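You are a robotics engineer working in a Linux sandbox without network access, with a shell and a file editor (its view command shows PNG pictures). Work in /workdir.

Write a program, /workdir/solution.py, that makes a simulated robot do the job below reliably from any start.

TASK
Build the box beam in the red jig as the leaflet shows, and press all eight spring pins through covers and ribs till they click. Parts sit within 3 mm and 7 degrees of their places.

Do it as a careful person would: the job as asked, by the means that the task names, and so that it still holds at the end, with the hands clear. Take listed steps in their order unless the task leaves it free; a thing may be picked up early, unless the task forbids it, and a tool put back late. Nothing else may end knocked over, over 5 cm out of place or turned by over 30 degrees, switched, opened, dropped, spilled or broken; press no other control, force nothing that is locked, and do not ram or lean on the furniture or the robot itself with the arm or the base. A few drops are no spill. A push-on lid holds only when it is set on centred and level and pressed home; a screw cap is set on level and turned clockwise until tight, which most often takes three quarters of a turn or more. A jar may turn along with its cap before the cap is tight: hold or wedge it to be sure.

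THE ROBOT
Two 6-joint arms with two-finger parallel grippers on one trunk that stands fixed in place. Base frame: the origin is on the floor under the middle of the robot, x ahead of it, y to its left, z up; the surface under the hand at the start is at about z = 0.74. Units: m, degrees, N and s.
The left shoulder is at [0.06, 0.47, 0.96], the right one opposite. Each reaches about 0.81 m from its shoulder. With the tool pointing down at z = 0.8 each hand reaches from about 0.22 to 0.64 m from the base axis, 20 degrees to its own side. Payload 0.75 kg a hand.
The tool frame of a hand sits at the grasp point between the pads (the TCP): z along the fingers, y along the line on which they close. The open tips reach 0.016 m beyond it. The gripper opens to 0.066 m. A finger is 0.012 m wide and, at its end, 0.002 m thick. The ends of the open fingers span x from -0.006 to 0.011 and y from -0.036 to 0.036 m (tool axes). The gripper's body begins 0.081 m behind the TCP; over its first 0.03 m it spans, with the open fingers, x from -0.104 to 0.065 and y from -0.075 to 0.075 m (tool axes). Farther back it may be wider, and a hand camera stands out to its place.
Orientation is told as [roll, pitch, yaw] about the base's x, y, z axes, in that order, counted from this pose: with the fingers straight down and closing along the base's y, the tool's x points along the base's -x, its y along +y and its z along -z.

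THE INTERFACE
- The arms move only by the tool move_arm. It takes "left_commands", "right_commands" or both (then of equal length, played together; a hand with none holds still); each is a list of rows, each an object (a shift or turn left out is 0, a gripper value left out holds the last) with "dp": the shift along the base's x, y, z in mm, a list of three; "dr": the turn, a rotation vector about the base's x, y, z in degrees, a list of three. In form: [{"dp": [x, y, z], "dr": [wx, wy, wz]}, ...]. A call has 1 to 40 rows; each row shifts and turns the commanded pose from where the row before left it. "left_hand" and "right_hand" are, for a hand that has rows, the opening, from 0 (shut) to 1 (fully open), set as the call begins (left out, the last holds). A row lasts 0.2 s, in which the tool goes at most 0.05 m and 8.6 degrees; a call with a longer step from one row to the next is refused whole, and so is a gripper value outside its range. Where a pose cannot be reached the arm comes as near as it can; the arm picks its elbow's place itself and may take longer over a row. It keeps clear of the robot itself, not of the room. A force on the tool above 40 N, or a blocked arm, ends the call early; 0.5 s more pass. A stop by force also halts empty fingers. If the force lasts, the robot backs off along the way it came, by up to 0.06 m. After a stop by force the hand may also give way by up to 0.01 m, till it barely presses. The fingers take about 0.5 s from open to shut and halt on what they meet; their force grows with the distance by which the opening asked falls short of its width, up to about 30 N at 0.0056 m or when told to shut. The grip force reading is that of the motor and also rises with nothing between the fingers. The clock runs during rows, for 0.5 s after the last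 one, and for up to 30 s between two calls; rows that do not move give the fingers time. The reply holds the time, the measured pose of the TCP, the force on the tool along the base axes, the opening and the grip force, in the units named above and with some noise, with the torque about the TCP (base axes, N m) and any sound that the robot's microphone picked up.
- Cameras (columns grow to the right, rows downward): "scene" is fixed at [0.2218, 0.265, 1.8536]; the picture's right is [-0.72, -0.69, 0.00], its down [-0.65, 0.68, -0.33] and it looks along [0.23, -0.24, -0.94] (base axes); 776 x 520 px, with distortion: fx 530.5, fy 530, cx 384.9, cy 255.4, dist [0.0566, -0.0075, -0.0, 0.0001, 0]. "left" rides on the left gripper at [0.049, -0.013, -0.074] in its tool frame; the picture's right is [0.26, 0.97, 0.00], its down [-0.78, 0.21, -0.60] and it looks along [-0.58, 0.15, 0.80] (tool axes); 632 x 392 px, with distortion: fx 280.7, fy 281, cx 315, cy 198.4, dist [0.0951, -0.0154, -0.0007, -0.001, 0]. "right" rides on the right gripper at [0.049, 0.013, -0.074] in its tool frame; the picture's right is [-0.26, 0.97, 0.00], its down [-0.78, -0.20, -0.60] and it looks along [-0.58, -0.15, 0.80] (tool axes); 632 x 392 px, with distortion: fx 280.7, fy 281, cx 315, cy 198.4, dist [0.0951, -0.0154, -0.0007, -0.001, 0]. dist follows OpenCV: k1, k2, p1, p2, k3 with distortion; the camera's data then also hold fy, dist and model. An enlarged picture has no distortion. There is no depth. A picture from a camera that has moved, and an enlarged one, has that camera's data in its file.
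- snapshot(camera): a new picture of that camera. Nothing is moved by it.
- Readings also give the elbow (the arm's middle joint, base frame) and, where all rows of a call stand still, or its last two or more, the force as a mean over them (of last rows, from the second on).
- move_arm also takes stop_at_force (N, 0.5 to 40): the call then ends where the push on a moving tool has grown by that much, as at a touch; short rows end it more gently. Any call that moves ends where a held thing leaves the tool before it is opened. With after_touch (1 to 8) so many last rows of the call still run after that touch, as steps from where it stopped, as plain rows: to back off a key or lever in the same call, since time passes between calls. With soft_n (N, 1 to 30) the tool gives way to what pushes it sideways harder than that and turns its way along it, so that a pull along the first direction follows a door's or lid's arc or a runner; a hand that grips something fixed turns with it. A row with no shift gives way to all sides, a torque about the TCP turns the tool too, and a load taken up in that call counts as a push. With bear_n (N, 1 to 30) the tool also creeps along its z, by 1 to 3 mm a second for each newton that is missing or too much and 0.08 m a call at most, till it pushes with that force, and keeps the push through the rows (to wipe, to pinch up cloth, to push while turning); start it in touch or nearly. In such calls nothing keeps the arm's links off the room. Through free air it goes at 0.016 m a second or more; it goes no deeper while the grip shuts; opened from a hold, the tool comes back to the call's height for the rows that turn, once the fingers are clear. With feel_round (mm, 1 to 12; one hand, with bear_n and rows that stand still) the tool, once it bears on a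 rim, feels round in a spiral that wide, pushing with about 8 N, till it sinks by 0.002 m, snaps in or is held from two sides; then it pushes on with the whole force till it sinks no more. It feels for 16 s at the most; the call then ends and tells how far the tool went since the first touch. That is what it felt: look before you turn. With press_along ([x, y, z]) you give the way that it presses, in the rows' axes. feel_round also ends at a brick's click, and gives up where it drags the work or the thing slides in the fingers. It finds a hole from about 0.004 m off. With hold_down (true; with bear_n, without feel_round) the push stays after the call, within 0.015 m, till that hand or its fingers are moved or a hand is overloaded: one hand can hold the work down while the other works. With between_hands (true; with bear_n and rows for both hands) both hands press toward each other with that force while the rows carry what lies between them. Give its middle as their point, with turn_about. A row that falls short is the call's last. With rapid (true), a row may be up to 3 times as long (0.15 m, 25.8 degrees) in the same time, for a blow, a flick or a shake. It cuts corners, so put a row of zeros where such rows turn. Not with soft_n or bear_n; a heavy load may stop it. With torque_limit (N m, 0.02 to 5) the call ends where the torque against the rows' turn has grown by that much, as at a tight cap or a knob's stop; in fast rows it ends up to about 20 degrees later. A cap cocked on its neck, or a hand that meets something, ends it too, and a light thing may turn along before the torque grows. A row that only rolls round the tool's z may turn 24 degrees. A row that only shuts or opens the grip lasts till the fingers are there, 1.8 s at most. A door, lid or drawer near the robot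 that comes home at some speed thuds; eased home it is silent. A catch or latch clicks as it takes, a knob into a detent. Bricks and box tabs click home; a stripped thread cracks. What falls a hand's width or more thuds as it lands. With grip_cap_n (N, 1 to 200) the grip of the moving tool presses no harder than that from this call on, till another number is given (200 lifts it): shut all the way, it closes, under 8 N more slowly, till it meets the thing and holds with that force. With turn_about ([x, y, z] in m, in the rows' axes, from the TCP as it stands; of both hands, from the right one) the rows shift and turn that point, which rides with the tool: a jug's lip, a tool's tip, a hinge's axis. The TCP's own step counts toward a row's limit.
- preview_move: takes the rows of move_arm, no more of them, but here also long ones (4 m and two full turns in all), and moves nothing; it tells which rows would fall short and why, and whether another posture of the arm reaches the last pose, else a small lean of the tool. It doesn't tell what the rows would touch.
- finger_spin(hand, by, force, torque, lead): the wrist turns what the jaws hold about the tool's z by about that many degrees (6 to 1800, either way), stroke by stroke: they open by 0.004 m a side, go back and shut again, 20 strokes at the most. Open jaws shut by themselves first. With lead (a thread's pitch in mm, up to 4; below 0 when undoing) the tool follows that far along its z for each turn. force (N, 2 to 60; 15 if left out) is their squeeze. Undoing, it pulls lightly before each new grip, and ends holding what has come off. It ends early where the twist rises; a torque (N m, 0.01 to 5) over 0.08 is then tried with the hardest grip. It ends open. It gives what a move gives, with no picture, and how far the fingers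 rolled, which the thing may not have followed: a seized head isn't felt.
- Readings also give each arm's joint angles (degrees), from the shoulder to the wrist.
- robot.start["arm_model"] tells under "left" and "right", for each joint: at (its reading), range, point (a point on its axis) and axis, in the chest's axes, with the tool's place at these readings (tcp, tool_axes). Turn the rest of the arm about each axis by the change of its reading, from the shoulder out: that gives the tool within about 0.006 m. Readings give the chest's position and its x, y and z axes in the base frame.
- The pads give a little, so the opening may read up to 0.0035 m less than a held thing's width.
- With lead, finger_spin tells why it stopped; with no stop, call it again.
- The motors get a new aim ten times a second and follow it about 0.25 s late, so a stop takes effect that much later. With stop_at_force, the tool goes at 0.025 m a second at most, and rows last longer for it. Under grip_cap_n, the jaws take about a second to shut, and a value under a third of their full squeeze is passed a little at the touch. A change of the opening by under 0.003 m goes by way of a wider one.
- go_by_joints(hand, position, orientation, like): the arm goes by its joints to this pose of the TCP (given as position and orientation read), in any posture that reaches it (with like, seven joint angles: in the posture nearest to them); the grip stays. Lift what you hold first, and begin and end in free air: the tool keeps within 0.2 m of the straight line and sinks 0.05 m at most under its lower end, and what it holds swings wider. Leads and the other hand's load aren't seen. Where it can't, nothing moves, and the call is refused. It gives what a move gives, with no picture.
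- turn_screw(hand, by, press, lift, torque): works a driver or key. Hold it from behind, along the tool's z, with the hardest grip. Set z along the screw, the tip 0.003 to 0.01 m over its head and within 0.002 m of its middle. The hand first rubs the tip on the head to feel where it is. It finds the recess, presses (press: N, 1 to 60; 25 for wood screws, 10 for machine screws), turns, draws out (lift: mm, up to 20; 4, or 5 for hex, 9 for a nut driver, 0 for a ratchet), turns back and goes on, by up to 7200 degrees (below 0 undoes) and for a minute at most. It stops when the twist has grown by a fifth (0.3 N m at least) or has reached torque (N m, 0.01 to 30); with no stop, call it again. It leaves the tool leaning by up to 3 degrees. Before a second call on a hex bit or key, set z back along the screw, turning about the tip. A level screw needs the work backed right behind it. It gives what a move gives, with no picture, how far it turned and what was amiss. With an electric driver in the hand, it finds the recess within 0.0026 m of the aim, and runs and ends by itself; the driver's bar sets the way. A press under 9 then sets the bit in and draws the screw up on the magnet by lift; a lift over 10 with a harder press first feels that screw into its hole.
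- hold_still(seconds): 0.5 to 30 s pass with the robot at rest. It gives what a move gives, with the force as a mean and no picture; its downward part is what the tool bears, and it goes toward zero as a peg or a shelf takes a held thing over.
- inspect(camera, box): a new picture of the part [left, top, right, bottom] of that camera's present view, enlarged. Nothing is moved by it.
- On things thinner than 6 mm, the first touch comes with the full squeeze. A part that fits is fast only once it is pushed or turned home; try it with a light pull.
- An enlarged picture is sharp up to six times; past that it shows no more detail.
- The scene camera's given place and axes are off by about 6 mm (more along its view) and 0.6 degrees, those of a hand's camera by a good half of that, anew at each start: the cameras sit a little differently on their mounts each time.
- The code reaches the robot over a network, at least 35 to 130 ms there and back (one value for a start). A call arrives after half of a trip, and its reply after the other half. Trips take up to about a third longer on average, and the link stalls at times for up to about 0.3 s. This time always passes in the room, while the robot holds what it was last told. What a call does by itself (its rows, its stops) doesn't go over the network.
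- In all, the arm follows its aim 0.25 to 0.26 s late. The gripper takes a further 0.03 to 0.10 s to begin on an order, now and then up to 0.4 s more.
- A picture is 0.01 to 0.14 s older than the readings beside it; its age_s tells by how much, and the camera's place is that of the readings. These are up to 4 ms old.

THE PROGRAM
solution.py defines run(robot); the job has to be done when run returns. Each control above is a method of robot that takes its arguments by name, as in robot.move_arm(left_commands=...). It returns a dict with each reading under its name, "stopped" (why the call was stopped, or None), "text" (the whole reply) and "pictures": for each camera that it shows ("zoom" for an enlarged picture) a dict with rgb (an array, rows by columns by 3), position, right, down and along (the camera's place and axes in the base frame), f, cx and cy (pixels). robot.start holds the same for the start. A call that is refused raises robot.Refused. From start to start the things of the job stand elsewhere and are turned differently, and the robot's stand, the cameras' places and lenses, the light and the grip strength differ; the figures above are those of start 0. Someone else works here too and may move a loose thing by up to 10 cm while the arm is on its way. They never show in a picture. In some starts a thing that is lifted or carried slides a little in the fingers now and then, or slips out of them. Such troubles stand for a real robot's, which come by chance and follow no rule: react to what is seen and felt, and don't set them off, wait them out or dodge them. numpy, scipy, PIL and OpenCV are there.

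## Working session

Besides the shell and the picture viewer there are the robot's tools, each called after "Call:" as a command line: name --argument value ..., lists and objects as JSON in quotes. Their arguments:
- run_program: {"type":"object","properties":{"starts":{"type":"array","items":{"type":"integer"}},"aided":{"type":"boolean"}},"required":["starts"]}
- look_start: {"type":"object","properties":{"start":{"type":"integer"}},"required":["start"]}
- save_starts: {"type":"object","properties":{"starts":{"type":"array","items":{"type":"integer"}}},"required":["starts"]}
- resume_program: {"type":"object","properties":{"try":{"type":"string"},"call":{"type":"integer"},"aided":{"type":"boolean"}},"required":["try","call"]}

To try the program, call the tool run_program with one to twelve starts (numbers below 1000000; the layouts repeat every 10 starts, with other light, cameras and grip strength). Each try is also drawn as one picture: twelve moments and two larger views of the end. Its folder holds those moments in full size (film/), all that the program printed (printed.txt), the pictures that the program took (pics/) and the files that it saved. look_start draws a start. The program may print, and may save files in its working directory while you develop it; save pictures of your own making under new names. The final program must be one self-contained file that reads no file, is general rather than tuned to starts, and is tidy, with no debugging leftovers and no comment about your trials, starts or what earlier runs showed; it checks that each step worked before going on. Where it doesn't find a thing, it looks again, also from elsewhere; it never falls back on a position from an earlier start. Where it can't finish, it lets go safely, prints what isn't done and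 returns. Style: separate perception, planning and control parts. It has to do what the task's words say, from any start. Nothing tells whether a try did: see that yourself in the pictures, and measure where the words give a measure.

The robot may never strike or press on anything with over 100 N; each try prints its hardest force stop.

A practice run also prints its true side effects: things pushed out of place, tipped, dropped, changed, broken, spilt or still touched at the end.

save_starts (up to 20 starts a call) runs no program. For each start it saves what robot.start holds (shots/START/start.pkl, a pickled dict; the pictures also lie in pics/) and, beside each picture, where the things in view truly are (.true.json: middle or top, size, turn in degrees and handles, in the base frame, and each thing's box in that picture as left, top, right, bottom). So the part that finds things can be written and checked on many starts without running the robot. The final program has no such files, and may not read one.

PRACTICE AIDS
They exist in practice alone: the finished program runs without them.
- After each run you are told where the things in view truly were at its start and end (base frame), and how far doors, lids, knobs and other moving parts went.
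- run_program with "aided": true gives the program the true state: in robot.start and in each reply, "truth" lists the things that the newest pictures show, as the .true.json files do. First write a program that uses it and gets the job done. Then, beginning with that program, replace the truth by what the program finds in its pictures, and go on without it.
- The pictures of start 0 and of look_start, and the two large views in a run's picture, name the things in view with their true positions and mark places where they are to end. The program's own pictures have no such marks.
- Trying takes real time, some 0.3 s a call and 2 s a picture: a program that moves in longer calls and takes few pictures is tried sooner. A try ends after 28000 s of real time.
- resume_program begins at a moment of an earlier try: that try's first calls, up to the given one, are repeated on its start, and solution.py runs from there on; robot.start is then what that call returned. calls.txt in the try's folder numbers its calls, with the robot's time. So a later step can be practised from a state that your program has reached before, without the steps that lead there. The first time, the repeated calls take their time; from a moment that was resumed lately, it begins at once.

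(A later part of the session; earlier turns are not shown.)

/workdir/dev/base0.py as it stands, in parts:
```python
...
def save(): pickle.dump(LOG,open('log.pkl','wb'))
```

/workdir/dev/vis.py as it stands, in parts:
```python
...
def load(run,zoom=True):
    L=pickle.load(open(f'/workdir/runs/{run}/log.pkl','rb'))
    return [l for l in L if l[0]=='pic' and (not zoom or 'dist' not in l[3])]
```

View /workdir/runs/060_start172/film.png

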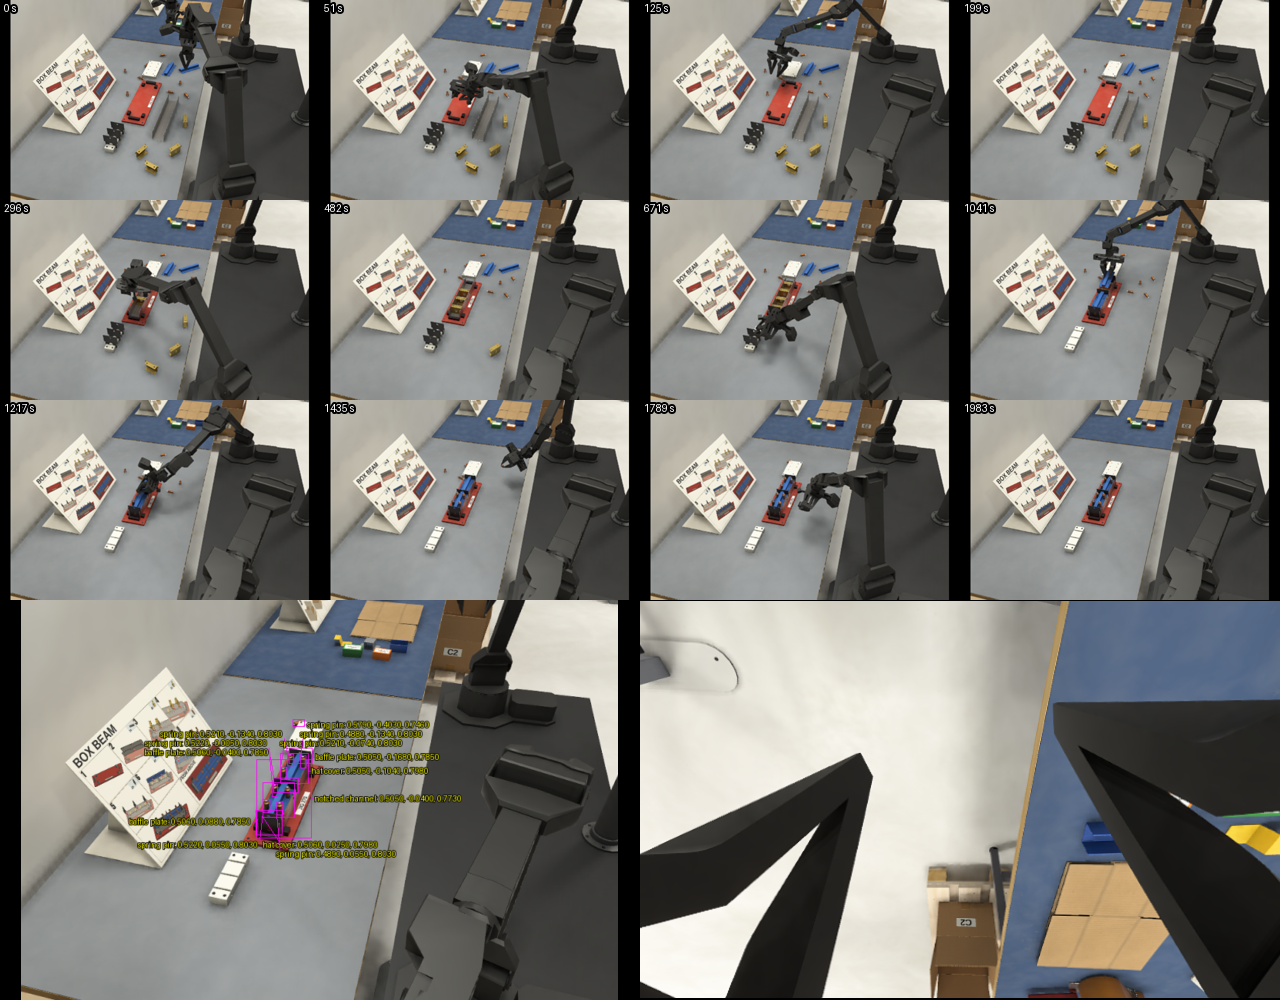

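View /workdir/runs/060_start176/film.png

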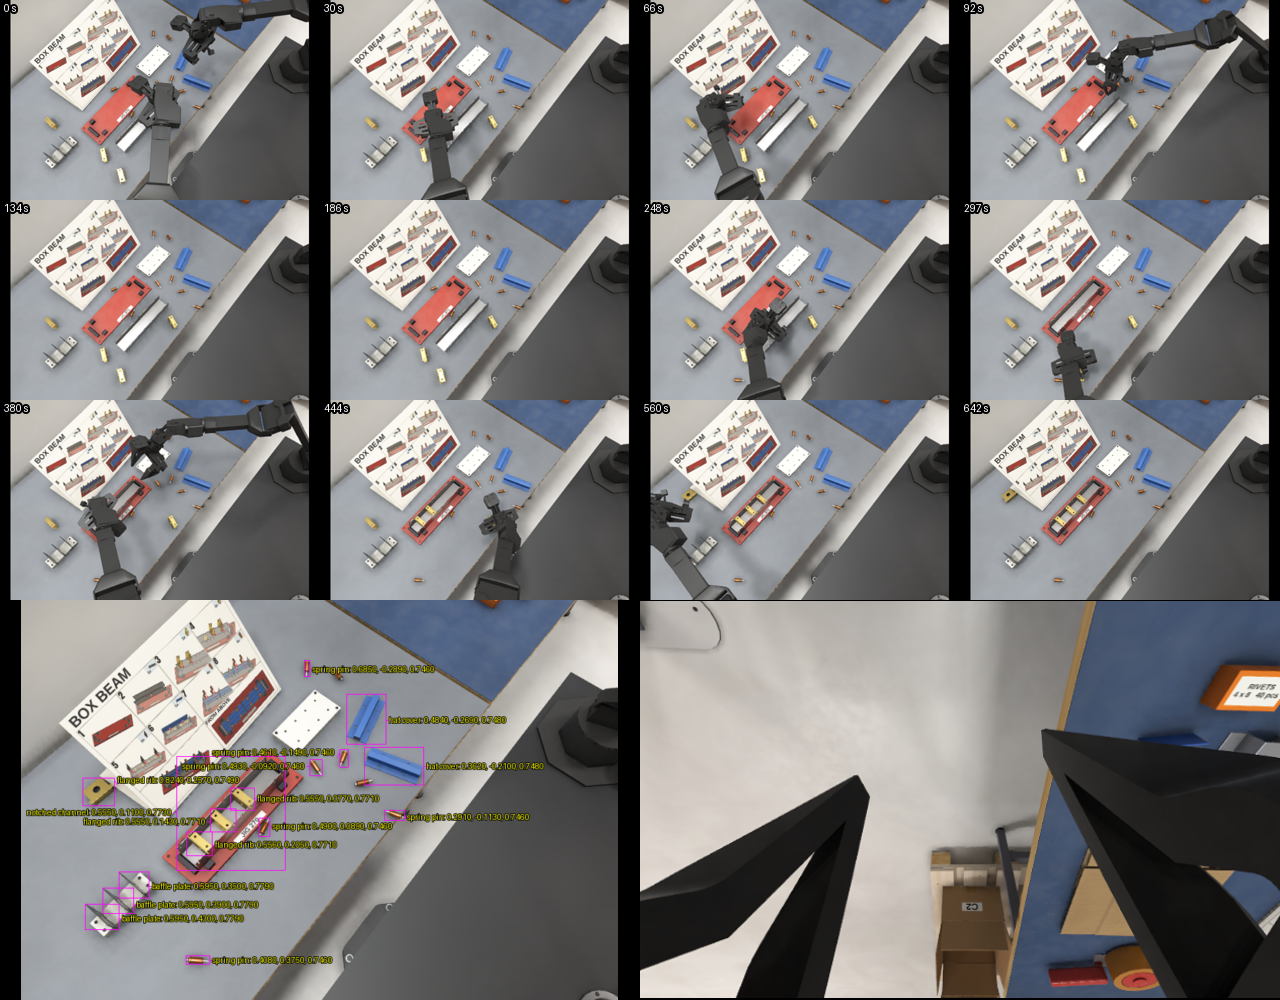

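```bash
cd /workdir; cat src/g_cell.py
```

```text
# ======================================================================================
# CONTROL: what is known of the table, and how the robot looks for it
# ======================================================================================

SURVEYED = np.array([200, -680]), np.array([900, 680])
SEARCHED = [np.array([x, side * y, TABLE]) for side in (-1, 1)
            for x, y in ((400, 110), (650, 110), (720, 350), (560, 520), (400, 350))]
JIG_NOOKS = np.array([(190, 0, 0), (-190, 0, 0), (0, 70, 0), (0, -70, 0)])


class Thing:
    """A thing on the bench. It is loose on the table, held, set in the beam, perched on something, fixed, or lost.

    Its haunts are where it is looked for if it slips: where it was taken from, where it was going, where it was lost.
    """

    def __init__(self, kind, at, state="loose"):
        self.kind, self.at, self.state = kind, at, state
        self.in_hand, self.grasp, self.haunts = None, None, []
        self.failures, self.pushes, self.sighted = 0, 0, False

    def lies(self):
        return self.state not in ("held", "lost")

    def settle(self, at):
        """Takes a pose that a hand's camera has found."""
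        self.at, self.state, self.sighted = self.kind.tidy(at), "loose" if self.kind.lies_flat(at) else "perched", True

    def held_grasp(self):
        return Grasp(inverse(self.in_hand), self.grasp.point, self.grasp.width, 0, self.grasp.fine)

    def slip_doubt(self, tool, slide, swing, side):
        """Doubt about a held part, which may slide and swing between the pads, but only a little across them."""
        lever = -(tool @ self.in_hand)[:3, :3] @ self.grasp.point
        return doubt((slide, side / 3 + 0.1, slide), (side, swing, side), tool, lever)


def covered(view, things):
    """The pixels that these things take up."""
    taken = np.zeros(view.seen.shape, bool)
    for thing in filter(Thing.lies, things):
        rim = 1 if thing.state == "loose" else 7
        taken |= cv2.dilate(silhouette(view, thing.kind.shape, thing.at), np.ones((rim, rim))) > 0
    return taken


class Bench:
    """The two arms, the cameras, and the things that they have found."""

    def __init__(self, robot):
        self.robot = robot
        self.arms = [Arm(robot, "left"), Arm(robot, "right")]
        self.things, self.table_edge, self.refuted = [], 290.0, []
        self.scene = View(robot.start["pictures"]["scene"])

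    def of(self, kind, *states):
        """The things of a kind, or of any if it is None, that are in one of the states, or in any if none is named."""
        return [thing for thing in self.things
                if kind in (None, thing.kind) and thing.state in (states or (thing.state,))]

    def shapes(self, *left_out):
        return [(thing.kind.shape, thing.at) for thing in self.things if thing not in left_out and thing.lies()]

    def obstacles(self, *left_out):
        return self.shapes(*left_out) + [(PLATFORM, np.eye(4))]

    def room(self, *left_out):
        return Room(self.obstacles(*left_out))

    def other(self, arm):
        return self.arms[arm is self.arms[0]]

    def room_for(self, arm):
        other = self.other(arm)
        return Room(self.obstacles() + [(shape, other.tool @ at) for shape, at in other.carried()])

    def park(self, *arms):
        for arm in arms:
            arm.park(self.room_for(arm))

    def summon(self, side):
        """The arm of that side, once the other is out of its way."""
        arm = self.arms[side == "right"]
        self.park(self.other(arm))
        return arm

    def look_at(self, target, slope, earlier_views=()):
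        """A hand's picture of a place from about that many degrees above the table, from a new side if it can be."""
        sights = [unit(target - view.camera[:3, 3]) for view in earlier_views]

        def dislike(sight):
            repeats = sum(max(4 - angle_between(sight, earlier) / 10, 0) for earlier in sights)
            return ((90 - angle_between(sight, -Z) - slope) / 20) ** 2 + repeats

        for arm in sorted(self.arms, key=lambda arm: np.linalg.norm(target - arm.linkage.shoulder) + 250 * arm.parked):
            tool = best_view(arm.model, target, (170, 230, 310), self.room(), dislike)
            if tool is not None:
                self.summon(arm.side).travel(tool, self.room(), FULL_OPENING)
                return arm.look()
        return None

    def recognise(self, view, thing):
        """Takes the pose of a thing that lies about from a hand's picture; tells whether it was there."""
        kind, screens = thing.kind, self.shapes(thing)
        if thing.state == "perched":
            fit = likeliest_fit([view], kind, thing.at, [doubt(1, 1.5), doubt(3, 6)], screens)
        else:
            fit = resting_fit(view, kind, thing.at, screens)
        there = fit.shows(kind, thing.at)
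        if there:
            thing.at = kind.tidy(fit.at)
        doubtful = not fit.shows(kind) or thing.state == "loose" and buried(kind, fit.at, screens) > 4
        if doubtful and (kind in PLATES or thing.state == "perched"):
            for fit in self.leaning_fits(view, thing, kind.middle(thing.at), 70)[:1]:
                if fit.merit > 0.48:
                    thing.settle(fit.at)
                    return True
        return there

    def occupied(self, thing, at):
        """Whether another thing of the same kind is known to be there."""
        return any(thing.kind.overlap(at, other.at)
                   for other in self.of(thing.kind) if other is not thing and other.lies())

    def refute(self, thing):
        """Gives a thing up for lost; only a hand's camera may find it in the same place again."""
        thing.state = "lost"
        self.refuted.append((thing.kind, thing.at))

    def seen_place(self, view, place):
        """Where a pose in the beam lies for this picture's arm, going by the jig and by what is built."""
        marks = [thing for thing in self.of(JIG) + self.of(None, "set") if thing.kind is not PIN]
        screens = [(thing.kind.shape, thing.at)
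                   for thing in self.of(None, "held", "loose", "perched") + self.of(PIN, "set")]
        beam = joined([(thing.kind.shape, inverse(place) @ thing.at) for thing in marks])
        fit = fit_shape([view], beam, place, doubt(1.5, 0.3), screens)
        return fit.at if fit.shows(JIG) else place

    def true_up(self, view, place):
        """The view, with its camera moved so that the beam round that place is seen where it is."""
        view.camera = place @ inverse(self.seen_place(view, place)) @ view.camera
        return view

    def scene_views(self, low, high):
        """Enlarged pictures of the scene camera that cover a patch of the table."""
        grid = np.stack(np.meshgrid(*(np.arange(a, b, 20.0) for a, b in zip(low, high)), [TABLE]), -1).reshape(-1, 3)
        pixels = self.scene.project(grid)
        pixels = pixels[self.scene.shows(pixels)]
        distance = np.linalg.norm(np.median(grid, axis=0) - self.scene.camera[:3, 3])
        size = self.scene.size * min(0.8 * self.scene.f / distance, 1.0)
        views = []
        while len(pixels):
            corner = np.clip(pixels[pixels[:, 0].argmin()] - 20, 0, None)
            corner[1] = pixels[pixels[:, 0] < corner[0] + size[0] - 20, 1].min() - 20
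            corner = np.clip(corner, 0, self.scene.size - size)
            box = np.r_[corner, corner + size].astype(int).tolist()
            views.append(View(self.robot.inspect(camera="scene", box=box)["pictures"]["zoom"], self.scene.camera))
            first = np.where(corner > 0, corner + 8, -1)
            last = np.where(corner + size < self.scene.size - 1, corner + size - 8, 1e4)
            pixels = pixels[~((pixels > first) & (pixels < last)).all(1)]
        return views

    def calibrate(self, jig):
        """Each hand looks at the jig and at its own fingers from several sides. Gives the jig's true pose."""
        calibration = Calibration([arm.model for arm in self.arms], jig)
        for arm in self.arms:
            outward = 1 if arm.side == "left" else -1
            for tilt, swing, roll, opening in ((5, 0, 0, 66), (25, -40, -60, 50), (35, 0, -140, 66),
                                               (45, 25, 120, 36), (20, 45, 70, 66), (30, -35, 160, 50)):
                target = calibration.jig()[:3, 3] + 50 * outward * Y
                tool = viewpoint(arm.model, target, 230, tilt, outward * swing, outward * roll)
                arm.travel(tool, self.room(), opening)
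                view = arm.look()
                view.camera, view.screens = np.eye(4), []
                fit = fit_shape([view], fingers_shape(arm.width), arm.model.told_fingers, doubt(4.5, 0.35))
                if fit.support > 0.5:
                    calibration.see_fingers(arm.model, fit)
                view.camera, view.screens = arm.model.camera(arm.q), [(fingers_shape(arm.width), arm.tool)]
                spread = calibration.expected_doubt(arm.model, arm.q)
                fit = fit_shape([view], JIG.shape, calibration.jig(), spread, tries=10)
                if fit.support > 0.5:
                    calibration.see_jig(arm.model, arm.q, inverse(view.camera) @ fit.at, fit.spread)
            self.park(arm)
        return calibration.jig()

    def close_views(self, places):
        """The hands' pictures of some places, each with its place; they are taken only when asked for.

        A place that comes again is seen from another side.
        """
        views = {}
        for place in places:
            earlier = views.setdefault(tuple(place), [])
            view = self.look_at(place, 55 if earlier else 70, earlier)
            if view is not None:
                earlier.append(view)
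                yield view, place

    def find_jig(self, top):
        """The jig's rough pose: in this top view or, failing that, in a picture of a hand's camera."""
        close_tops = (from_above(view, place, 300) for view, place in self.close_views(SEARCHED))
        for view in itertools.chain([top], close_tops):
            for fit in find_resting(view, self.unexplained(view, colour_masks(view), JIG), JIG):
                return fit.at
        raise Setback("the jig is not to be seen")

    def take_stock(self):
        """Finds the jig, calibrates arms and scene camera on it, and finds everything else."""
        self.park(*self.arms)
        views = self.scene_views(*SURVEYED)
        top = top_view(views, *SURVEYED, 0.8)
        self.add_leaflet(top, colour_masks(top))
        rough_jig = self.find_jig(top)
        seen = fit_shape([top], JIG.shape, rough_jig, doubt((8, 8, 12), (0.1, 0.1, 1))).at
        jig = self.calibrate(rough_jig)
        self.scene.camera = shifted(self.scene.camera, (TABLE - seen[2, 3]) * Z)
        self.scene.camera = jig @ inverse(level_pose((*seen[:2, 3], TABLE), yaw_of(seen))) @ self.scene.camera
        for view in views:
            view.camera = self.scene.camera
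        self.things = []
        self.first_survey(top_view(views, *SURVEYED, 0.8), jig)
        self.search()

    def add_leaflet(self, top, masks):
        leaflet = find_leaflet(top, masks)
        if leaflet is not None:
            self.things.append(Thing(LEAFLET, leaflet, "fixed"))

    def unexplained(self, view, masks, kind):
        """The pixels of a kind's colour that no known thing takes up. Things may lie on the jig, pins on anything."""
        others = [thing for thing in self.things
                  if (thing.kind in (LEAFLET, PIN) if kind is PIN else thing.kind is not JIG)]
        return masks[kind.colour] & ~covered(view, others)

    def first_survey(self, top, jig):
        masks = colour_masks(top)
        self.table_edge = find_table_edge(top)
        self.add_leaflet(top, masks)
        self.things.append(Thing(JIG, jig, "fixed"))
        for fit in find_resting(top, self.unexplained(top, masks, PIN_STAND), PIN_STAND)[:1]:
            self.things.append(Thing(PIN_STAND, fit.at, "fixed"))
        for fit in find_resting(top, self.unexplained(top, masks, FULL_RACK), FULL_RACK)[:1]:
            self.things += [Thing(RACK, fit.at, "fixed")] + [Thing(BAFFLE, fit.at @ slot) for slot in RACK_SLOTS]
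        for kind in (CHANNEL, RIB, BAFFLE, COVER, PIN):
            self.things += [Thing(kind, np.eye(4), "lost") for _ in range(kind.count - len(self.of(kind)))]
        self.find_lost(top, masks)

    def find_lost(self, view, masks, refuted=()):
        """Gives the lost things the places at which the picture shows things of their kind, but for refuted ones.

        A thing keeps the pose that a hand's camera has found if the picture agrees with it.
        """
        for kind in (CHANNEL, RIB, BAFFLE, COVER, PIN):
            for rests in (kind.rests[:1], kind.rests[1:]):
                if not (rests and self.of(kind, "lost")):
                    continue
                for fit in find_resting(view, self.unexplained(view, masks, kind), kind, rests, self.shapes()):
                    lost, clear = self.of(kind, "lost"), fit.merit > (0.38 if kind is PIN else 0.52)
                    taken = [at for other, at in refuted if other is kind]
                    taken += [thing.at for thing in self.of(kind) if thing.lies()]
                    if lost and clear and not any(kind.overlap(fit.at, at) for at in taken):
                        thing = min(lost, key=lambda thing: kind.apart(thing.at, fit.at))
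                        thing.state, thing.sighted = "loose", thing.sighted and kind.resemble(thing.at, fit.at)
                        thing.at = thing.at if thing.sighted else kind.tidy(fit.at)

    def colour_weights(self, view, thing):
        """How far each pixel of a hand's picture speaks for a small part being there. The fingers say nothing."""
        kind = thing.kind
        view.seen = cv2.dilate(silhouette(view, *view.screens[0]), np.ones((9, 9))) == 0
        known = covered(view, [other for other in self.things
                               if other is not thing and other.kind in (kind, PIN, RACK, LEAFLET)])
        for jig in self.of(JIG) * (kind is BAFFLE):
            known |= cv2.dilate(silhouette(view, jig_blocks(), jig.at), np.ones((7, 7))) > 0
        return (np.where(shade_mask(view, kind), np.where(known, 0.1, 1), -0.7) * view.seen).astype(np.float32)

    def leaning_fits(self, view, thing, place, reach, hints=()):
        """The best few distinct fits of a thing that needn't lie flat.

        They start from its haunts and other hints, from its last pose, and from where its colour is left over.
        """
        kind, screens = thing.kind, self.shapes(thing)
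        others = [other for other in self.of(kind) + self.of(LEAFLET) + self.of(RACK) if other is not thing]
        spreads = [doubt(1, 1.5), doubt(4, 6)]
        fits = [likeliest_fit([view], kind, at, spreads, screens) for at in [*thing.haunts, *hints]]
        if kind in PLATES:
            top = from_above(view, place, reach)
            left_over = colour_masks(top)[kind.colour] & ~covered(top, others)
            fallen = shifted(thing.at, buried(kind, thing.at, screens) * Z)
            guesses = [thing.at] if kind is CHANNEL else kind.flips(thing.at)
            guesses += [fallen] + colour_guesses(top, left_over, kind)
            fits += [leaning_fit(view, kind, guess, screens) for guess in guesses]
        if kind is not CHANNEL:
            weights = self.colour_weights(view, thing)
            fits += tumbled_fits(view, weights, kind, place, reach, screens)
            for fit in fits:
                fit.merit += max(colour_match(view, weights, kind, fit.at) - 0.4, 0) / 4
        best, fewest = [], 38 if kind is PIN else 60
        for fit in sorted(fits, key=lambda fit: -fit.merit):
            sound = fit.points > fewest and fit.firmness > 0.22 and not self.occupied(thing, fit.at)
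            if sound and not any(kind.alike(fit.at, other.at) for other in best):
                best.append(fit)
        return best[:3]

    def find_leaning(self, view, thing, place):
        """A thing in an odd pose is easily mistaken, so a look from another side has to bear the last one out."""
        kind, views, fits = thing.kind, [view], self.leaning_fits(view, thing, place, 200)
        while fits and fits[0].merit > 0.42 and len(views) < 3:
            middle = kind.middle(fits[0].at)
            views.append(self.look_at(middle, 50, views))
            if views[-1] is None:
                return
            earlier, fits = fits, self.leaning_fits(views[-1], thing, middle, 60, [fit.at for fit in fits])
            pairs = [(one.merit + two.merit, max(one, two, key=lambda fit: fit.merit))
                     for one in earlier for two in fits if two.merit > 0.4 and kind.alike(one.at, two.at)]
            merit, fit = max(pairs, key=lambda pair: pair[0], default=(0, None))
            if merit > 0.93:
                return thing.settle(fit.at)

    def survey(self):
        """Finds the loose things anew, but for the baffles, which stand nearly edge-on to the scene camera."""
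        self.park(*self.arms)
        top = top_view(self.scene_views(*SURVEYED), *SURVEYED, 0.8)
        for thing in self.of(None, "loose"):
            if thing.kind is not BAFFLE:
                thing.state = "lost"
        self.find_lost(top, colour_masks(top), self.refuted)
        self.search()

    def search(self):
        """Looks for the lost things with the hands' cameras: where they may have fallen, then all over the table.

        Last come the places round the jig, which hides small things from most sides.
        """
        traces = [thing.kind.middle(at) for thing in self.of(None, "lost") for at in [thing.at] + thing.haunts]
        traces = [np.r_[trace[:2], TABLE + 30] for trace in traces if trace[2] > TABLE - 10]
        nooks = [carry(jig.at, nook) for jig in self.of(JIG) for nook in JIG_NOOKS]
        places = itertools.takewhile(lambda _: self.of(None, "lost"), traces + SEARCHED + 2 * (traces + nooks))
        for view, place in self.close_views(places):
            top = from_above(view, place, 200)
            self.find_lost(top, colour_masks(top))
            for thing in self.of(None, "lost"):
                self.find_leaning(view, thing, place)
```

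```bash
cd /workdir; cat > dev/sheet.py <<'E'
import sys,glob
from PIL import Image,ImageDraw
run=sys.argv[1]; names=sys.argv[3:]; cols=int(sys.argv[2])
ims=[]
for n in names:
    f=glob.glob(f'runs/{run}/pics/{n}_*.png')[0]; im=Image.open(f).convert('RGB').resize((632,392)); ImageDraw.Draw(im).text((4,4),f.split('/')[-1],fill=(255,255,0)); ims.append(im)
o=Image.new('RGB',(632*cols,392*((len(ims)+cols-1)//cols)))
for i,im in enumerate(ims): o.paste(im,(632*(i%cols),392*(i//cols)))
o.save('/tmp/sheet_%s.png'%run[-3:])
E
python3 dev/sheet.py 060_start176 2 259 261 267 290; ls runs/060_start172/pics | grep png | tail -90 | grep -v zoom | tr '\n' ' '; cat runs/060_start176/pics/267_left.json | head -40; cat src/f_arm.py
```

```text
685_right.png 692_right.png 694_right.png 698_right.png 710_right.png 720_right.png 723_right.png 727_right.png 739_right.png 746_right.png 750_right.png 754_right.png 762_right.png 774_right.png 781_right.png 784_right.png 792_right.png 799_right.png 801_right.png 805_right.png 816_right.png 823_right.png 827_right.png 835_right.png 842_right.png 845_right.png 849_right.png 857_right.png 869_right.png 872_right.png 874_right.png 892_right.png 902_left.png 912_left.png 916_left.png 918_left.png 923_right.png 925_right.png 927_right.png 938_left.png 948_left.png 953_left.png 955_left.png 960_right.png 962_right.png 964_right.png 974_right.png 984_right.png {"position": [0.6338, 0.3329, 0.8578], "right": [-0.212, 0.9562, -0.2019], "down": [0.3435, 0.2663, 0.9006], "along": [0.9149, 0.1216, -0.3849], "f": 280.7, "cx": 315.0, "cy": 198.4, "fy": 281.0, "dist": [0.0951, -0.0154, -0.0007, -0.001, 0], "model": "radial", "age_s": 0.02}
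# ======================================================================================
# CONTROL: the arms
# ======================================================================================

FULL_SQUEEZE = 200


class Slack:
    """How far each joint trails its aim: a sag by gravity, and a play by friction. Learnt on the way."""

    def __init__(self):
        sag_per_load = [0, -0.217, -0.25, -0.4, -0.45, 0]
        play = [0.16, 0.35, 0.25, 0.12, 0.22, 0.12]
        play_per_load = [0, 0.095, 0.06, 0, 0, 0]
        self.terms = np.column_stack([sag_per_load, play, play_per_load, np.zeros(6), np.zeros(6)])
        self.doubts = np.array([np.diag([b, 0.15, d, 0.2, 0.05]) ** 2
                                for b, d in zip([0, .04, .08, .3, .3, 0], [0, .03, .05, .1, .1, 0])])

    @staticmethod
    def _features(load, sense):
        return np.column_stack([load, sense, sense * np.abs(load), np.ones(6), sense])

    def lag(self, load, sense):
        return (self.terms * self._features(load, sense)).sum(1)

    def forget(self, distance):
        """Far from where they were learnt, the local terms count for less."""
        self.doubts[:, 3, 3] += min(distance / 200, 1) * 0.15 ** 2 + 0.01 ** 2
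        self.doubts[:, 4, 4] += min(distance / 200, 1) * 0.05 ** 2 + 0.01 ** 2

    def learn(self, load, sense, lag, slid, noise):
        """A joint that slid shows its lag; one that stuck shows only that the lag is no smaller."""
        features = self._features(load, sense)
        surprise = lag - self.lag(load, sense)
        for joint in np.flatnonzero(slid | (surprise * sense > 0)):
            lever = self.doubts[joint] @ features[joint]
            gain = lever / (lever @ features[joint] + noise ** 2)
            self.terms[joint] += gain * surprise[joint]
            self.doubts[joint] -= np.outer(gain, lever)


class Setback(Exception):
    """A step did not work out; the message says what was seen or felt."""


class Impasse(Setback):
    """No step could even be tried."""


class Arm:
    """Moves one arm to true poses, making up for its errors, its sag and its play."""

    def __init__(self, robot, side):
        self.robot, self.side = robot, side
        self.model, self.slack = ArmModel(robot.start, side), Slack()
        self.linkage = self.model.linkage
        self.take(robot.start)
        self.command, self.aim, self.astray = self.read, self.q, True
        self.opening, self.load, self.parked, self.sounds = FULL_OPENING, None, False, []

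    @property
    def tool(self):
        return self.model.tool(self.q)

    @property
    def width(self):
        return 1000 * float(self.reading("grip_width"))

    def holds_something(self):
        return self.width > EMPTY_WIDTH

    def reading(self, name):
        return np.array(self.reply[f"{self.side}_{name}"], float)

    @property
    def payload(self):
        return self.load.kind.weight if self.load else 0.0

    def loads(self, q):
        return self.linkage.loads(q, self.payload)

    def call(self, control, **arguments):
        """Calls one of the robot's controls, and notes what was heard."""
        try:
            reply = getattr(self.robot, control)(**arguments)
        except self.robot.Refused as refusal:
            self.command, self.aim, self.astray = self.read, self.q, True
            raise Setback(f"{control} was refused: {refusal}") from refusal
        self.sounds += re.findall(r"\w+", " ".join(re.findall(r"heard:(.*)", reply["text"])))
        return reply

    def take(self, reply):
        self.reply, self.read = reply, read_pose(reply, self.side)
        self.q = self.linkage.blend(self.reading("joint angles")[USED_JOINTS], self.read)

    def look(self, box=None):
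        """A picture of the hand's camera, placed by the arm's model, in which the fingers count as a screen."""
        if box is None:
            picture = self.call("snapshot", camera=self.side)["pictures"][self.side]
        else:
            picture = self.call("inspect", camera=self.side, box=box)["pictures"]["zoom"]
        self.read = told_camera(picture) @ self.model.told_fingers
        self.q = self.linkage.blend(self.q, self.read)
        view = View(picture, self.model.camera(self.q))
        view.screens = [(fingers_shape(self.width), self.tool)]
        return view

    def anchor(self):
        """Gives the robot an absolute command near the present pose, so that the commanded pose is known."""
        wanted = self.linkage.tool(self.q + self.slack.lag(self.loads(self.q), np.zeros(6)))
        place = wanted[:3, 3].round()
        angles = Rotation.from_matrix(wanted[:3, :3] @ POINTING_DOWN).as_euler("xyz", degrees=True).round()
        self.take(self.call("go_by_joints", hand=self.side, position=(place / 1000).tolist(),
                            orientation=angles.tolist(), like=np.insert(self.q, 2, 0).round(1).tolist()))
        self.command = pose(place, Rotation.from_euler("xyz", angles, degrees=True).as_matrix() @ POINTING_DOWN)
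        self.aim, self.astray = self.linkage.solve(self.command), False

    def send(self, commands, opening=None, **options):
        """Sends the commanded pose through these poses. The robot rounds each row's shift to tenths."""
        rows = []
        for command in commands:
            whole = gap(self.command, command)
            parts = int(max(np.linalg.norm(whole[:3]) / 48, np.linalg.norm(whole[3:]) / 8.3)) + 1
            for _ in range(parts):
                rows.append(np.r_[(whole[:3] / parts).round(1), (whole[3:] / parts).round(2)])
                self.command = nudged(self.command, rows[-1])
        if opening is not None and opening != self.opening:
            self.opening, options[f"{self.side}_hand"] = opening, min(opening / FULL_OPENING, 1.0)
        self.aim, self.parked, before = self.linkage.solve(self.command), False, self.read
        for first in range(0, len(rows), 40):
            listed = [{"dp": row[:3].tolist(), "dr": row[3:].tolist()} for row in rows[first:first + 40]]
            self.take(self.call("move_arm", **{f"{self.side}_commands": listed}, **options))
            trouble = self.reply["stopped"] or ("out of reach" if "out of reach" in self.reply["text"] else None)
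            if trouble:
                self.command, self.aim, self.astray = self.read, self.q, True
                raise Setback(f"the {self.side} arm's move ended early: {trouble}")
        self.slack.forget(np.linalg.norm(gap(before, self.read) * [1, 1, 1, 3, 3, 3]))

    def grip(self, opening, force=FULL_SQUEEZE):
        self.send([self.command], opening, grip_cap_n=force)

    def hold(self, thing, in_hand, grasp):
        self.load, thing.state, thing.in_hand, thing.grasp, thing.sighted = thing, "held", in_hand, grasp, False

    def carried(self, opening=None):
        """The hand and its load, each a (shape, pose in the tool's frame)."""
        hand = [(hand_shape(max(self.width, opening or 0) // 4 * 4 + 4, self.side), np.eye(4))]
        return hand + [(self.load.kind.shape, self.load.in_hand)] if self.load else hand

    def travel(self, goal, room, opening=None):
        """Goes over the things to a tool pose."""
        if self.astray:
            self.anchor()
        self.sweep(plan_path(self.model, self.q, goal, self.carried(opening), room), opening=opening)

    def glide(self, *tools, **options):
        """Goes through tool poses along straight lines."""
        if np.linalg.norm(gap(tools[-1], self.model.tool(self.model.joints(tools[-1])))) > 3:
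            raise Setback(f"the {self.side} arm doesn't reach there")
        legs = zip((self.tool,) + tools, tools)
        self.sweep([q for start, end in legs for q in straight(self.model, start, end, self.q)], **options)

    def miss(self, goal, point):
        """The way from a point of the tool to where it would be in the goal pose."""
        return carry(goal, point) - carry(self.tool, point)

    def height(self, goal, point):
        return -self.miss(goal, point)[2]

    def step_to(self, goal, point, height, free=True):
        """A fine step down, which takes a point of the tool to a height over its place in the goal pose.

        It draws the tool in only so far that the shoulder, whose play is wide, needn't turn back.
        """
        shift = self.miss(goal, point) + height * Z
        shift[:2] *= 0.8 * (np.linalg.norm(shift[:2]) > 0.3)
        turn_per_shift = np.linalg.inv(self.linkage.jacobian(self.q))[1, :3]
        outward = unit(turn_per_shift * [1, 1, 0])
        forgone = np.clip(-(turn_per_shift @ shift) / (turn_per_shift @ outward), 0, max(-shift @ outward, 0))
        self.nudge(shift + forgone * outward, free)

    def lower(self, goal, point, heights, leeway, complaint):
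        """Goes down by way of some heights over the goal pose, and complains if the tool stays behind twice."""
        for height in heights:
            for _ in range(2):
                self.step_to(goal, point, height, free=False)
                if self.height(goal, point) < height + leeway:
                    break
            else:
                raise Setback(f"{complaint}, {self.height(goal, point):.0f} mm short")

    def line_up(self, goal, point, height, within):
        """Comes down till a point of the tool is at a height over its place in the goal pose, and in line with it."""
        for _ in range(4):
            self.glide(shifted(goal, (height + 18) * Z), shifted(goal, (height + 9) * Z))
            self.step_to(goal, point, height + 4)
            self.step_to(goal, point, height)
            if np.linalg.norm(self.miss(goal, point)[:2]) < within:
                break

    def press(self, force):
        """Pushes down with about this force (N), by aims that give each joint its share of it."""
        sinking = np.linalg.solve(self.linkage.jacobian(self.q), np.r_[-Z, 0, 0, 0])
        sense = np.clip(sinking / 0.04, -1, 1) * (force > 0)
        lag = self.slack.lag(self.linkage.loads(self.q, self.payload - force), sense)
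        aim = np.clip(self.q + lag, *self.linkage.limits.T)
        self.send([self.linkage.tool(step) for step in np.linspace(self.aim, aim, 4)[1:]])

    def park(self, room):
        """Swings the arm out to its side, clear of the work and of the scene camera's view."""
        if not self.parked:
            outward = 1 if self.side == "left" else -1
            place = self.linkage.shoulder + (70, 250 * outward, 60)
            self.travel(pose(place, about_z(75 * outward) @ POINTING_DOWN), room)
            self.parked = True

    def sweep(self, path, free=True, **options):
        """Takes the joints through the path's angles, to within a millimetre or two at the tool."""
        begin = passed = self.q
        aims, sense = [self.aim], np.zeros(6)
        for q in self.model.spare_shoulder(self.q, path, self.payload):
            moving = np.abs(q - passed) > 0.03
            turned = moving & (np.sign(q - passed) != sense)
            sense, begin = np.where(turned, np.sign(q - passed), sense), np.where(turned, passed, begin)
            if turned.any():
                aims.append(np.where(moving, passed + self.slack.lag(self.loads(passed), sense), aims[-1]))
            aims.append(np.where(moving, q + self.slack.lag(self.loads(q), sense), aims[-1]))
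            passed = np.where(moving, q, passed)
        self.send([self.linkage.tool(aim) for aim in paced(np.clip(aims, *self.linkage.limits.T))], **options)
        if free:
            self.slack.learn(self.loads(self.q), sense, self.aim - self.q, (self.q - begin) * sense > 0.2, 0.2)

    def nudge(self, shift, free=True, **options):
        """Shifts the tool finely. The command isn't turned, since small turns make the wrist jitter."""
        begin, start = self.q, self.linkage.tool(self.q)[:3, 3]
        shift = self.linkage.tool(self.model.joints(shifted(self.tool, shift)))[:3, 3] - start
        length = np.linalg.norm(shift)
        parts = [1 - rest / length for rest in (22, 12, 6, 2.2) if rest < length - 1.5] + [1]
        q, aim, command, commands, sense = self.q, self.aim, self.command, [], np.zeros(6)
        for part in parts:
            load = self.loads(q)
            upper = np.maximum(self.slack.lag(load, np.ones(6)), aim - q)
            lower = np.minimum(self.slack.lag(load, -np.ones(6)), aim - q)
            moves, steers = self.linkage.jacobian(q)[:3], np.linalg.inv(self.linkage.jacobian(aim))[:, :3]
            wanted = start + part * shift - self.linkage.tool(q)[:3, 3]
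            step = wanted.copy()
            for _ in range(40):
                lag = aim + steers @ step - q
                step += 0.6 * (wanted - moves @ (lag - np.clip(lag, lower, upper)))
                step = wanted + np.clip(step - wanted, [-5, -5, -22], [5, 5, 22])
            if part == 1 and np.linalg.norm(step) < 2:
                commands.append(shifted(command, step + 2.2 * Z))
            command = shifted(command, step)
            commands.append(command)
            aim = self.linkage.solve(command)
            slid = aim - q - np.clip(aim - q, lower, upper)
            turned = (np.abs(slid) > 0.01) & (np.sign(slid) != sense)
            sense, begin = np.where(turned, np.sign(slid), sense), np.where(turned, q, begin)
            q = q + slid
        self.send(commands, **options)
        if free:
            sense = np.where(np.abs(self.q - begin) > 0.1, np.sign(self.q - begin), sense)
            self.slack.learn(self.loads(self.q), sense, self.aim - self.q, (self.q - begin) * sense > 0.1, 0.06)
```

View /tmp/sheet_176.png

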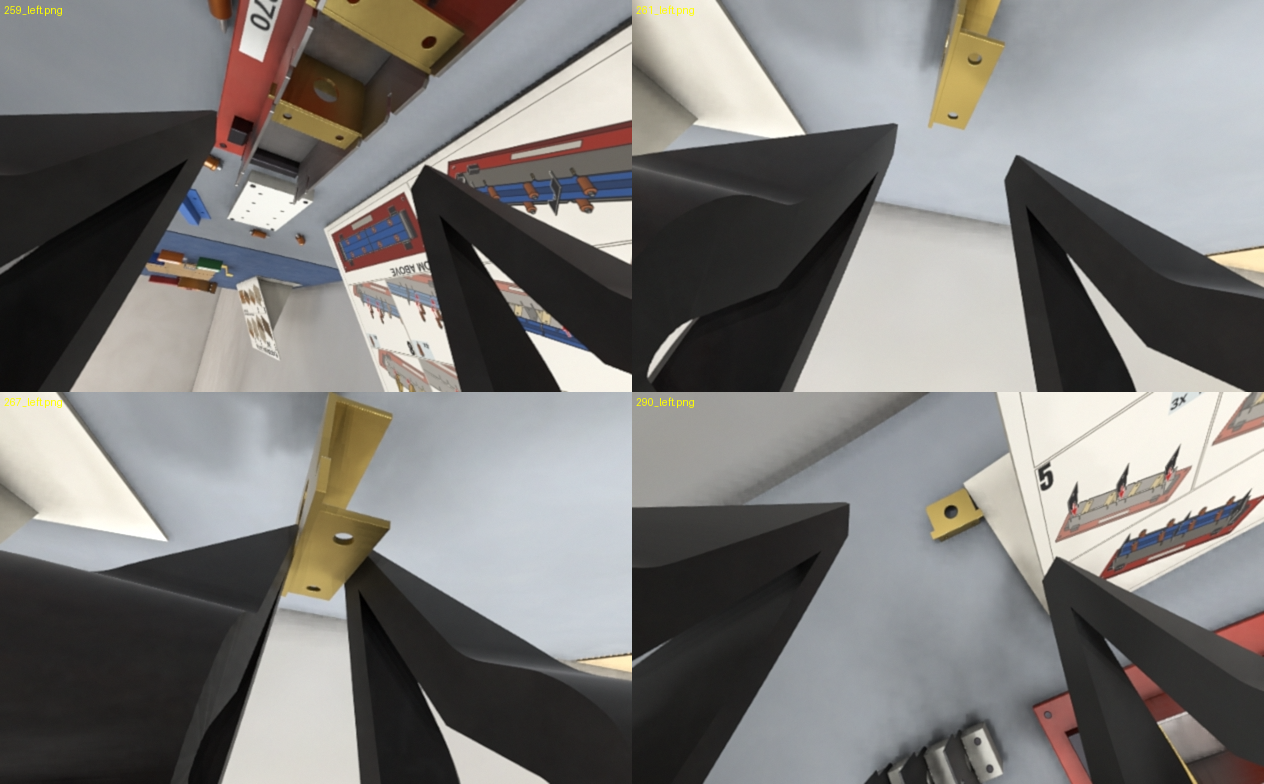

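```bash
cd /workdir; python3 dev/sheet.py 060_start172 2 869 872 874 892 902 927 938 984; for n in 869 872 874 892 902 927 938 984; do python3 -c "
import json,glob;d=json.load(open(glob.glob('runs/060_start172/pics/${n}_*.json')[0]));print($n,d['position'],d['along'])"; done; sed -n 1,200p src/c2_survey.py | grep -n 'def ' ; grep -n -A22 'def shows' src/*.py | head -60; grep -n -A25 'def resting_fit' src/*.py; grep -n -B2 -A10 'PIN_STAND =' src/*.py
```

```text
869 [0.5647, -0.3655, 0.8956] [0.3187, -0.1388, -0.9376]
872 [0.5951, -0.3761, 0.8849] [-0.0054, 0.6023, -0.7982]
874 [0.5928, -0.374, 0.8826] [-0.0149, 0.6005, -0.7995]
892 [0.512, -0.4047, 0.8689] [0.749, -0.136, -0.6484]
902 [0.6208, 0.5707, 0.8409] [0.9251, 0.2165, -0.3118]
927 [0.5947, -0.4248, 0.8844] [0.0475, 0.6027, -0.7966]
938 [0.6589, 0.5709, 0.8142] [0.9665, 0.2511, -0.053]
984 [0.528, -0.442, 0.9288] [0.4889, 0.32, -0.8114]
3:def top_view(views, low, high, grain):
20:def from_above(view, place, reach):
28:def tones(view):
39:def colour_masks(view):
57:def shade_mask(view, kind):
67:def silhouette(view, shape, at, size=None, origin=0, shrink=1):
75:def outline_matches(view, mask, kind, pixel, reach, rests):
99:def ground_under(points, things):
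110:def buried(kind, at, things):
119:def rise_clear(kind, at, sight, things):
127:def lay_pin(eye, at, things):
143:def resting_doubt(kind, at, shift, yaw):
151:def resting_guesses(view, mask, kind, pixel, reach, rests, most):
164:def likeliest_blob(view, mask, kind, rests):
177:def colour_guesses(view, mask, kind):
182:def best_resting_fit(view, mask, kind, pixel, reach, rests, screens):
193:def resting_fit(view, kind, guess, screens):
src/c1_fitting.py:54:    def shows(self, pixels, border=3):
src/c1_fitting.py-55-        return ((pixels > border) & (pixels < self.size - 1 - border)).all(-1)
src/c1_fitting.py-56-
src/c1_fitting.py-57-    def on_level(self, pixels, height):
src/c1_fitting.py-58-        """Where the rays of these pixels meet a level plane."""
src/c1_fitting.py-59-        flat = (np.asarray(pixels, float) - self.middle) / self.f
src/c1_fitting.py-60-        rays = np.concatenate([flat, np.ones_like(flat[..., :1])], -1) @ self.camera[:3, :3].T
src/c1_fitting.py-61-        return self.camera[:3, 3] + rays * (height - self.camera[2, 3]) / np.minimum(rays[..., 2:], -1e-3)
src/c1_fitting.py-62-
src/c1_fitting.py-63-    def hidden(self, points, screens, margin):
src/c1_fitting.py-64-        """Which points lie behind one of the screens, each a (shape, pose)."""
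src/c1_fitting.py-65-        out = np.zeros(len(points), bool)
src/c1_fitting.py-66-        for shape, at in screens:
src/c1_fitting.py-67-            back = inverse(at)
src/c1_fitting.py-68-            rest = np.flatnonzero(~out)
src/c1_fitting.py-69-            out[rest] = shape.hides(carry(back, points[rest]), carry(back, self.camera[:3, 3]), margin)
src/c1_fitting.py-70-        return out
src/c1_fitting.py-71-
src/c1_fitting.py-72-    def slopes(self):
src/c1_fitting.py-73-        """Slopes of the colours' logarithms along columns and rows, in units of the picture's grain."""
src/c1_fitting.py-74-        if self._slopes is None:
src/c1_fitting.py-75-            level = cv2.GaussianBlur(np.log(self.rgb.astype(np.float32) + 30), (0, 0), 0.8)
src/c1_fitting.py-76-            pair = [cv2.Sobel(level, -1, 1, 0) / 8, cv2.Sobel(level, -1, 0, 1) / 8]
--
src/c1_fitting.py:176:    def shows(self, kind, expected=None):
src/c1_fitting.py-177-        """Whether a thing of that kind is there. It takes less to believe that of one that is where expected."""
src/c1_fitting.py-178-        unmoved = expected is not None and kind.apart(self.at, expected) < 3.5
src/c1_fitting.py-179-        least = kind.clarity * (0.83 if unmoved else 1)
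src/c1_fitting.py-180-        return self.support > 0.6 or self.support > least and self.firmness > 0.72 * least
src/c1_fitting.py-181-
src/c1_fitting.py-182-    def differs_from(self, other):
src/c1_fitting.py-183-        away = gap(other.at, self.at)
src/c1_fitting.py-184-        return away @ np.linalg.solve(self.spread + other.spread, away) > 9
src/c1_fitting.py-185-
src/c1_fitting.py-186-
src/c1_fitting.py-187-def doubt(shift, turns, axes=None, lever=(0, 0, 0)):
src/c1_fitting.py-188-    """Covariance of a nudge from deviations along and about some axes. The lever leads from pivot to origin."""
src/c1_fitting.py-189-    both = np.kron(np.eye(2), np.eye(3) if axes is None else axes[:3, :3])
src/c1_fitting.py-190-    both[:3, 3:] = np.cross(both[3:, 3:].T, lever).T * (np.pi / 180)
src/c1_fitting.py-191-    return both @ np.diag(np.r_[np.broadcast_to(shift, 3), np.broadcast_to(turns, 3)] ** 2.0) @ both.T
src/c1_fitting.py-192-
src/c1_fitting.py-193-
src/c1_fitting.py-194-def doubt_along(direction, shift):
src/c1_fitting.py-195-    return np.outer(*[np.r_[shift * unit(direction), 0, 0, 0]] * 2)
src/c1_fitting.py-196-
src/c1_fitting.py-197-
src/c1_fitting.py-198-def refine(traces, at, guess, spread, reaches):
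src/c2_survey.py:193:def resting_fit(view, kind, guess, screens):
src/c2_survey.py-194-    """The fit of a thing that rests about as in this pose. A pin or a rib may have been seen the wrong way round."""
src/c2_survey.py-195-    guess = shifted(guess, max(TABLE - carry(guess, kind.shape.corners())[:, 2].min(), 0) * Z)
src/c2_survey.py-196-    guesses = kind.flips(guess) if kind is RIB else [guess]
src/c2_survey.py-197-    if kind is PIN:
src/c2_survey.py-198-        guesses.append(lay_pin(view.camera[:3, 3], guess @ pose((0, 0, 51), turn(180 * X)), screens))
src/c2_survey.py-199-    fits = [fit_shape([view], kind.shape, guess, resting_doubt(kind, guess, 4, 7), screens) for guess in guesses]
src/c2_survey.py-200-    return max(fits, key=lambda fit: fit.merit + 0.04 * (kind is RIB and fit is fits[0]))
src/c2_survey.py-201-
src/c2_survey.py-202-
src/c2_survey.py-203-def leaning_fit(view, kind, guess, screens):
src/c2_survey.py-204-    """The fit of a thing that is seen about as in this pose, but may lean on others or lie on top of them."""
src/c2_survey.py-205-    sight = unit(view.camera[:3, 3] - kind.middle(guess))
src/c2_survey.py-206-    rise = rise_clear(kind, guess, sight, screens)
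src/c2_survey.py-207-    leaning = doubt(4, 14, lever=guess[:3, 3] - kind.middle(guess)) + doubt_along(sight, 4 + 0.3 * rise)
src/c2_survey.py-208-    part = view.round_about(kind.shape, guess, 60)
src/c2_survey.py-209-    fits = [fit_shape([part], kind.shape, shifted(guess, share * rise * sight), spread, screens)
src/c2_survey.py-210-            for share, spread in ((0.6, leaning), (1, resting_doubt(kind, guess, 6, 7)))]
src/c2_survey.py-211-    for fit in fits:
src/c2_survey.py-212-        fit.merit -= np.clip(buried(kind, fit.at, screens) - 3, 0, 6) / 40
src/c2_survey.py-213-    return max(fits, key=lambda fit: fit.merit)
src/c2_survey.py-214-
src/c2_survey.py-215-
src/c2_survey.py-216-def square_view(f, side, camera):
src/c2_survey.py-217-    middle = (side - 1) / 2
src/c2_survey.py-218-    return View({"f": f, "cx": middle, "cy": middle, "rgb": np.zeros((side, side, 3), np.uint8)}, camera)
src/b_shapes.py-197-LEAFLET = Kind("leaflet", leaflet_shape(), "white", two_fold=False)
src/b_shapes.py-198-RACK = Kind("rack", stand_shape(65.2, 20.2, 21.3, (56, 12)), "plain")
src/b_shapes.py:199:PIN_STAND = Kind("pin stand", stand_shape(78, 40.2, 16, (75, 37), [(18, 20), (54, 20)]), "white")
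src/b_shapes.py-200-CHANNEL = Kind("channel", channel_shape(), "plain", 1, 5.8)
src/b_shapes.py-201-RIB = Kind("rib", rib_shape(), "gold", 4, 0.5, tipped(Y, 0, -90, 90, 180), two_fold=False)
src/b_shapes.py-202-BAFFLE = Kind("baffle", baffle_shape(), "dark", 3, 0.5, tipped(Y, 90))
src/b_shapes.py-203-FULL_RACK = Kind("full rack", joined([(RACK.shape, np.eye(4))] + [(BAFFLE.shape, at) for at in RACK_SLOTS]), "plain")
src/b_shapes.py-204-COVER = Kind("cover", cover_shape(), "blue", 2, 1.5, tipped(X, 0, 180, 138.6))
src/b_shapes.py-205-PIN = Kind("pin", pin_shape(), "orange", 8, 0.2, tipped(Y, 87.5), two_fold=False,
src/b_shapes.py-206-           body=TurnedShape([(PIN_SHOULDER, 6), (PIN_COLLAR, 6.3)], rims=[]))
src/b_shapes.py-207-PLATES = (CHANNEL, RIB, BAFFLE, COVER)
```

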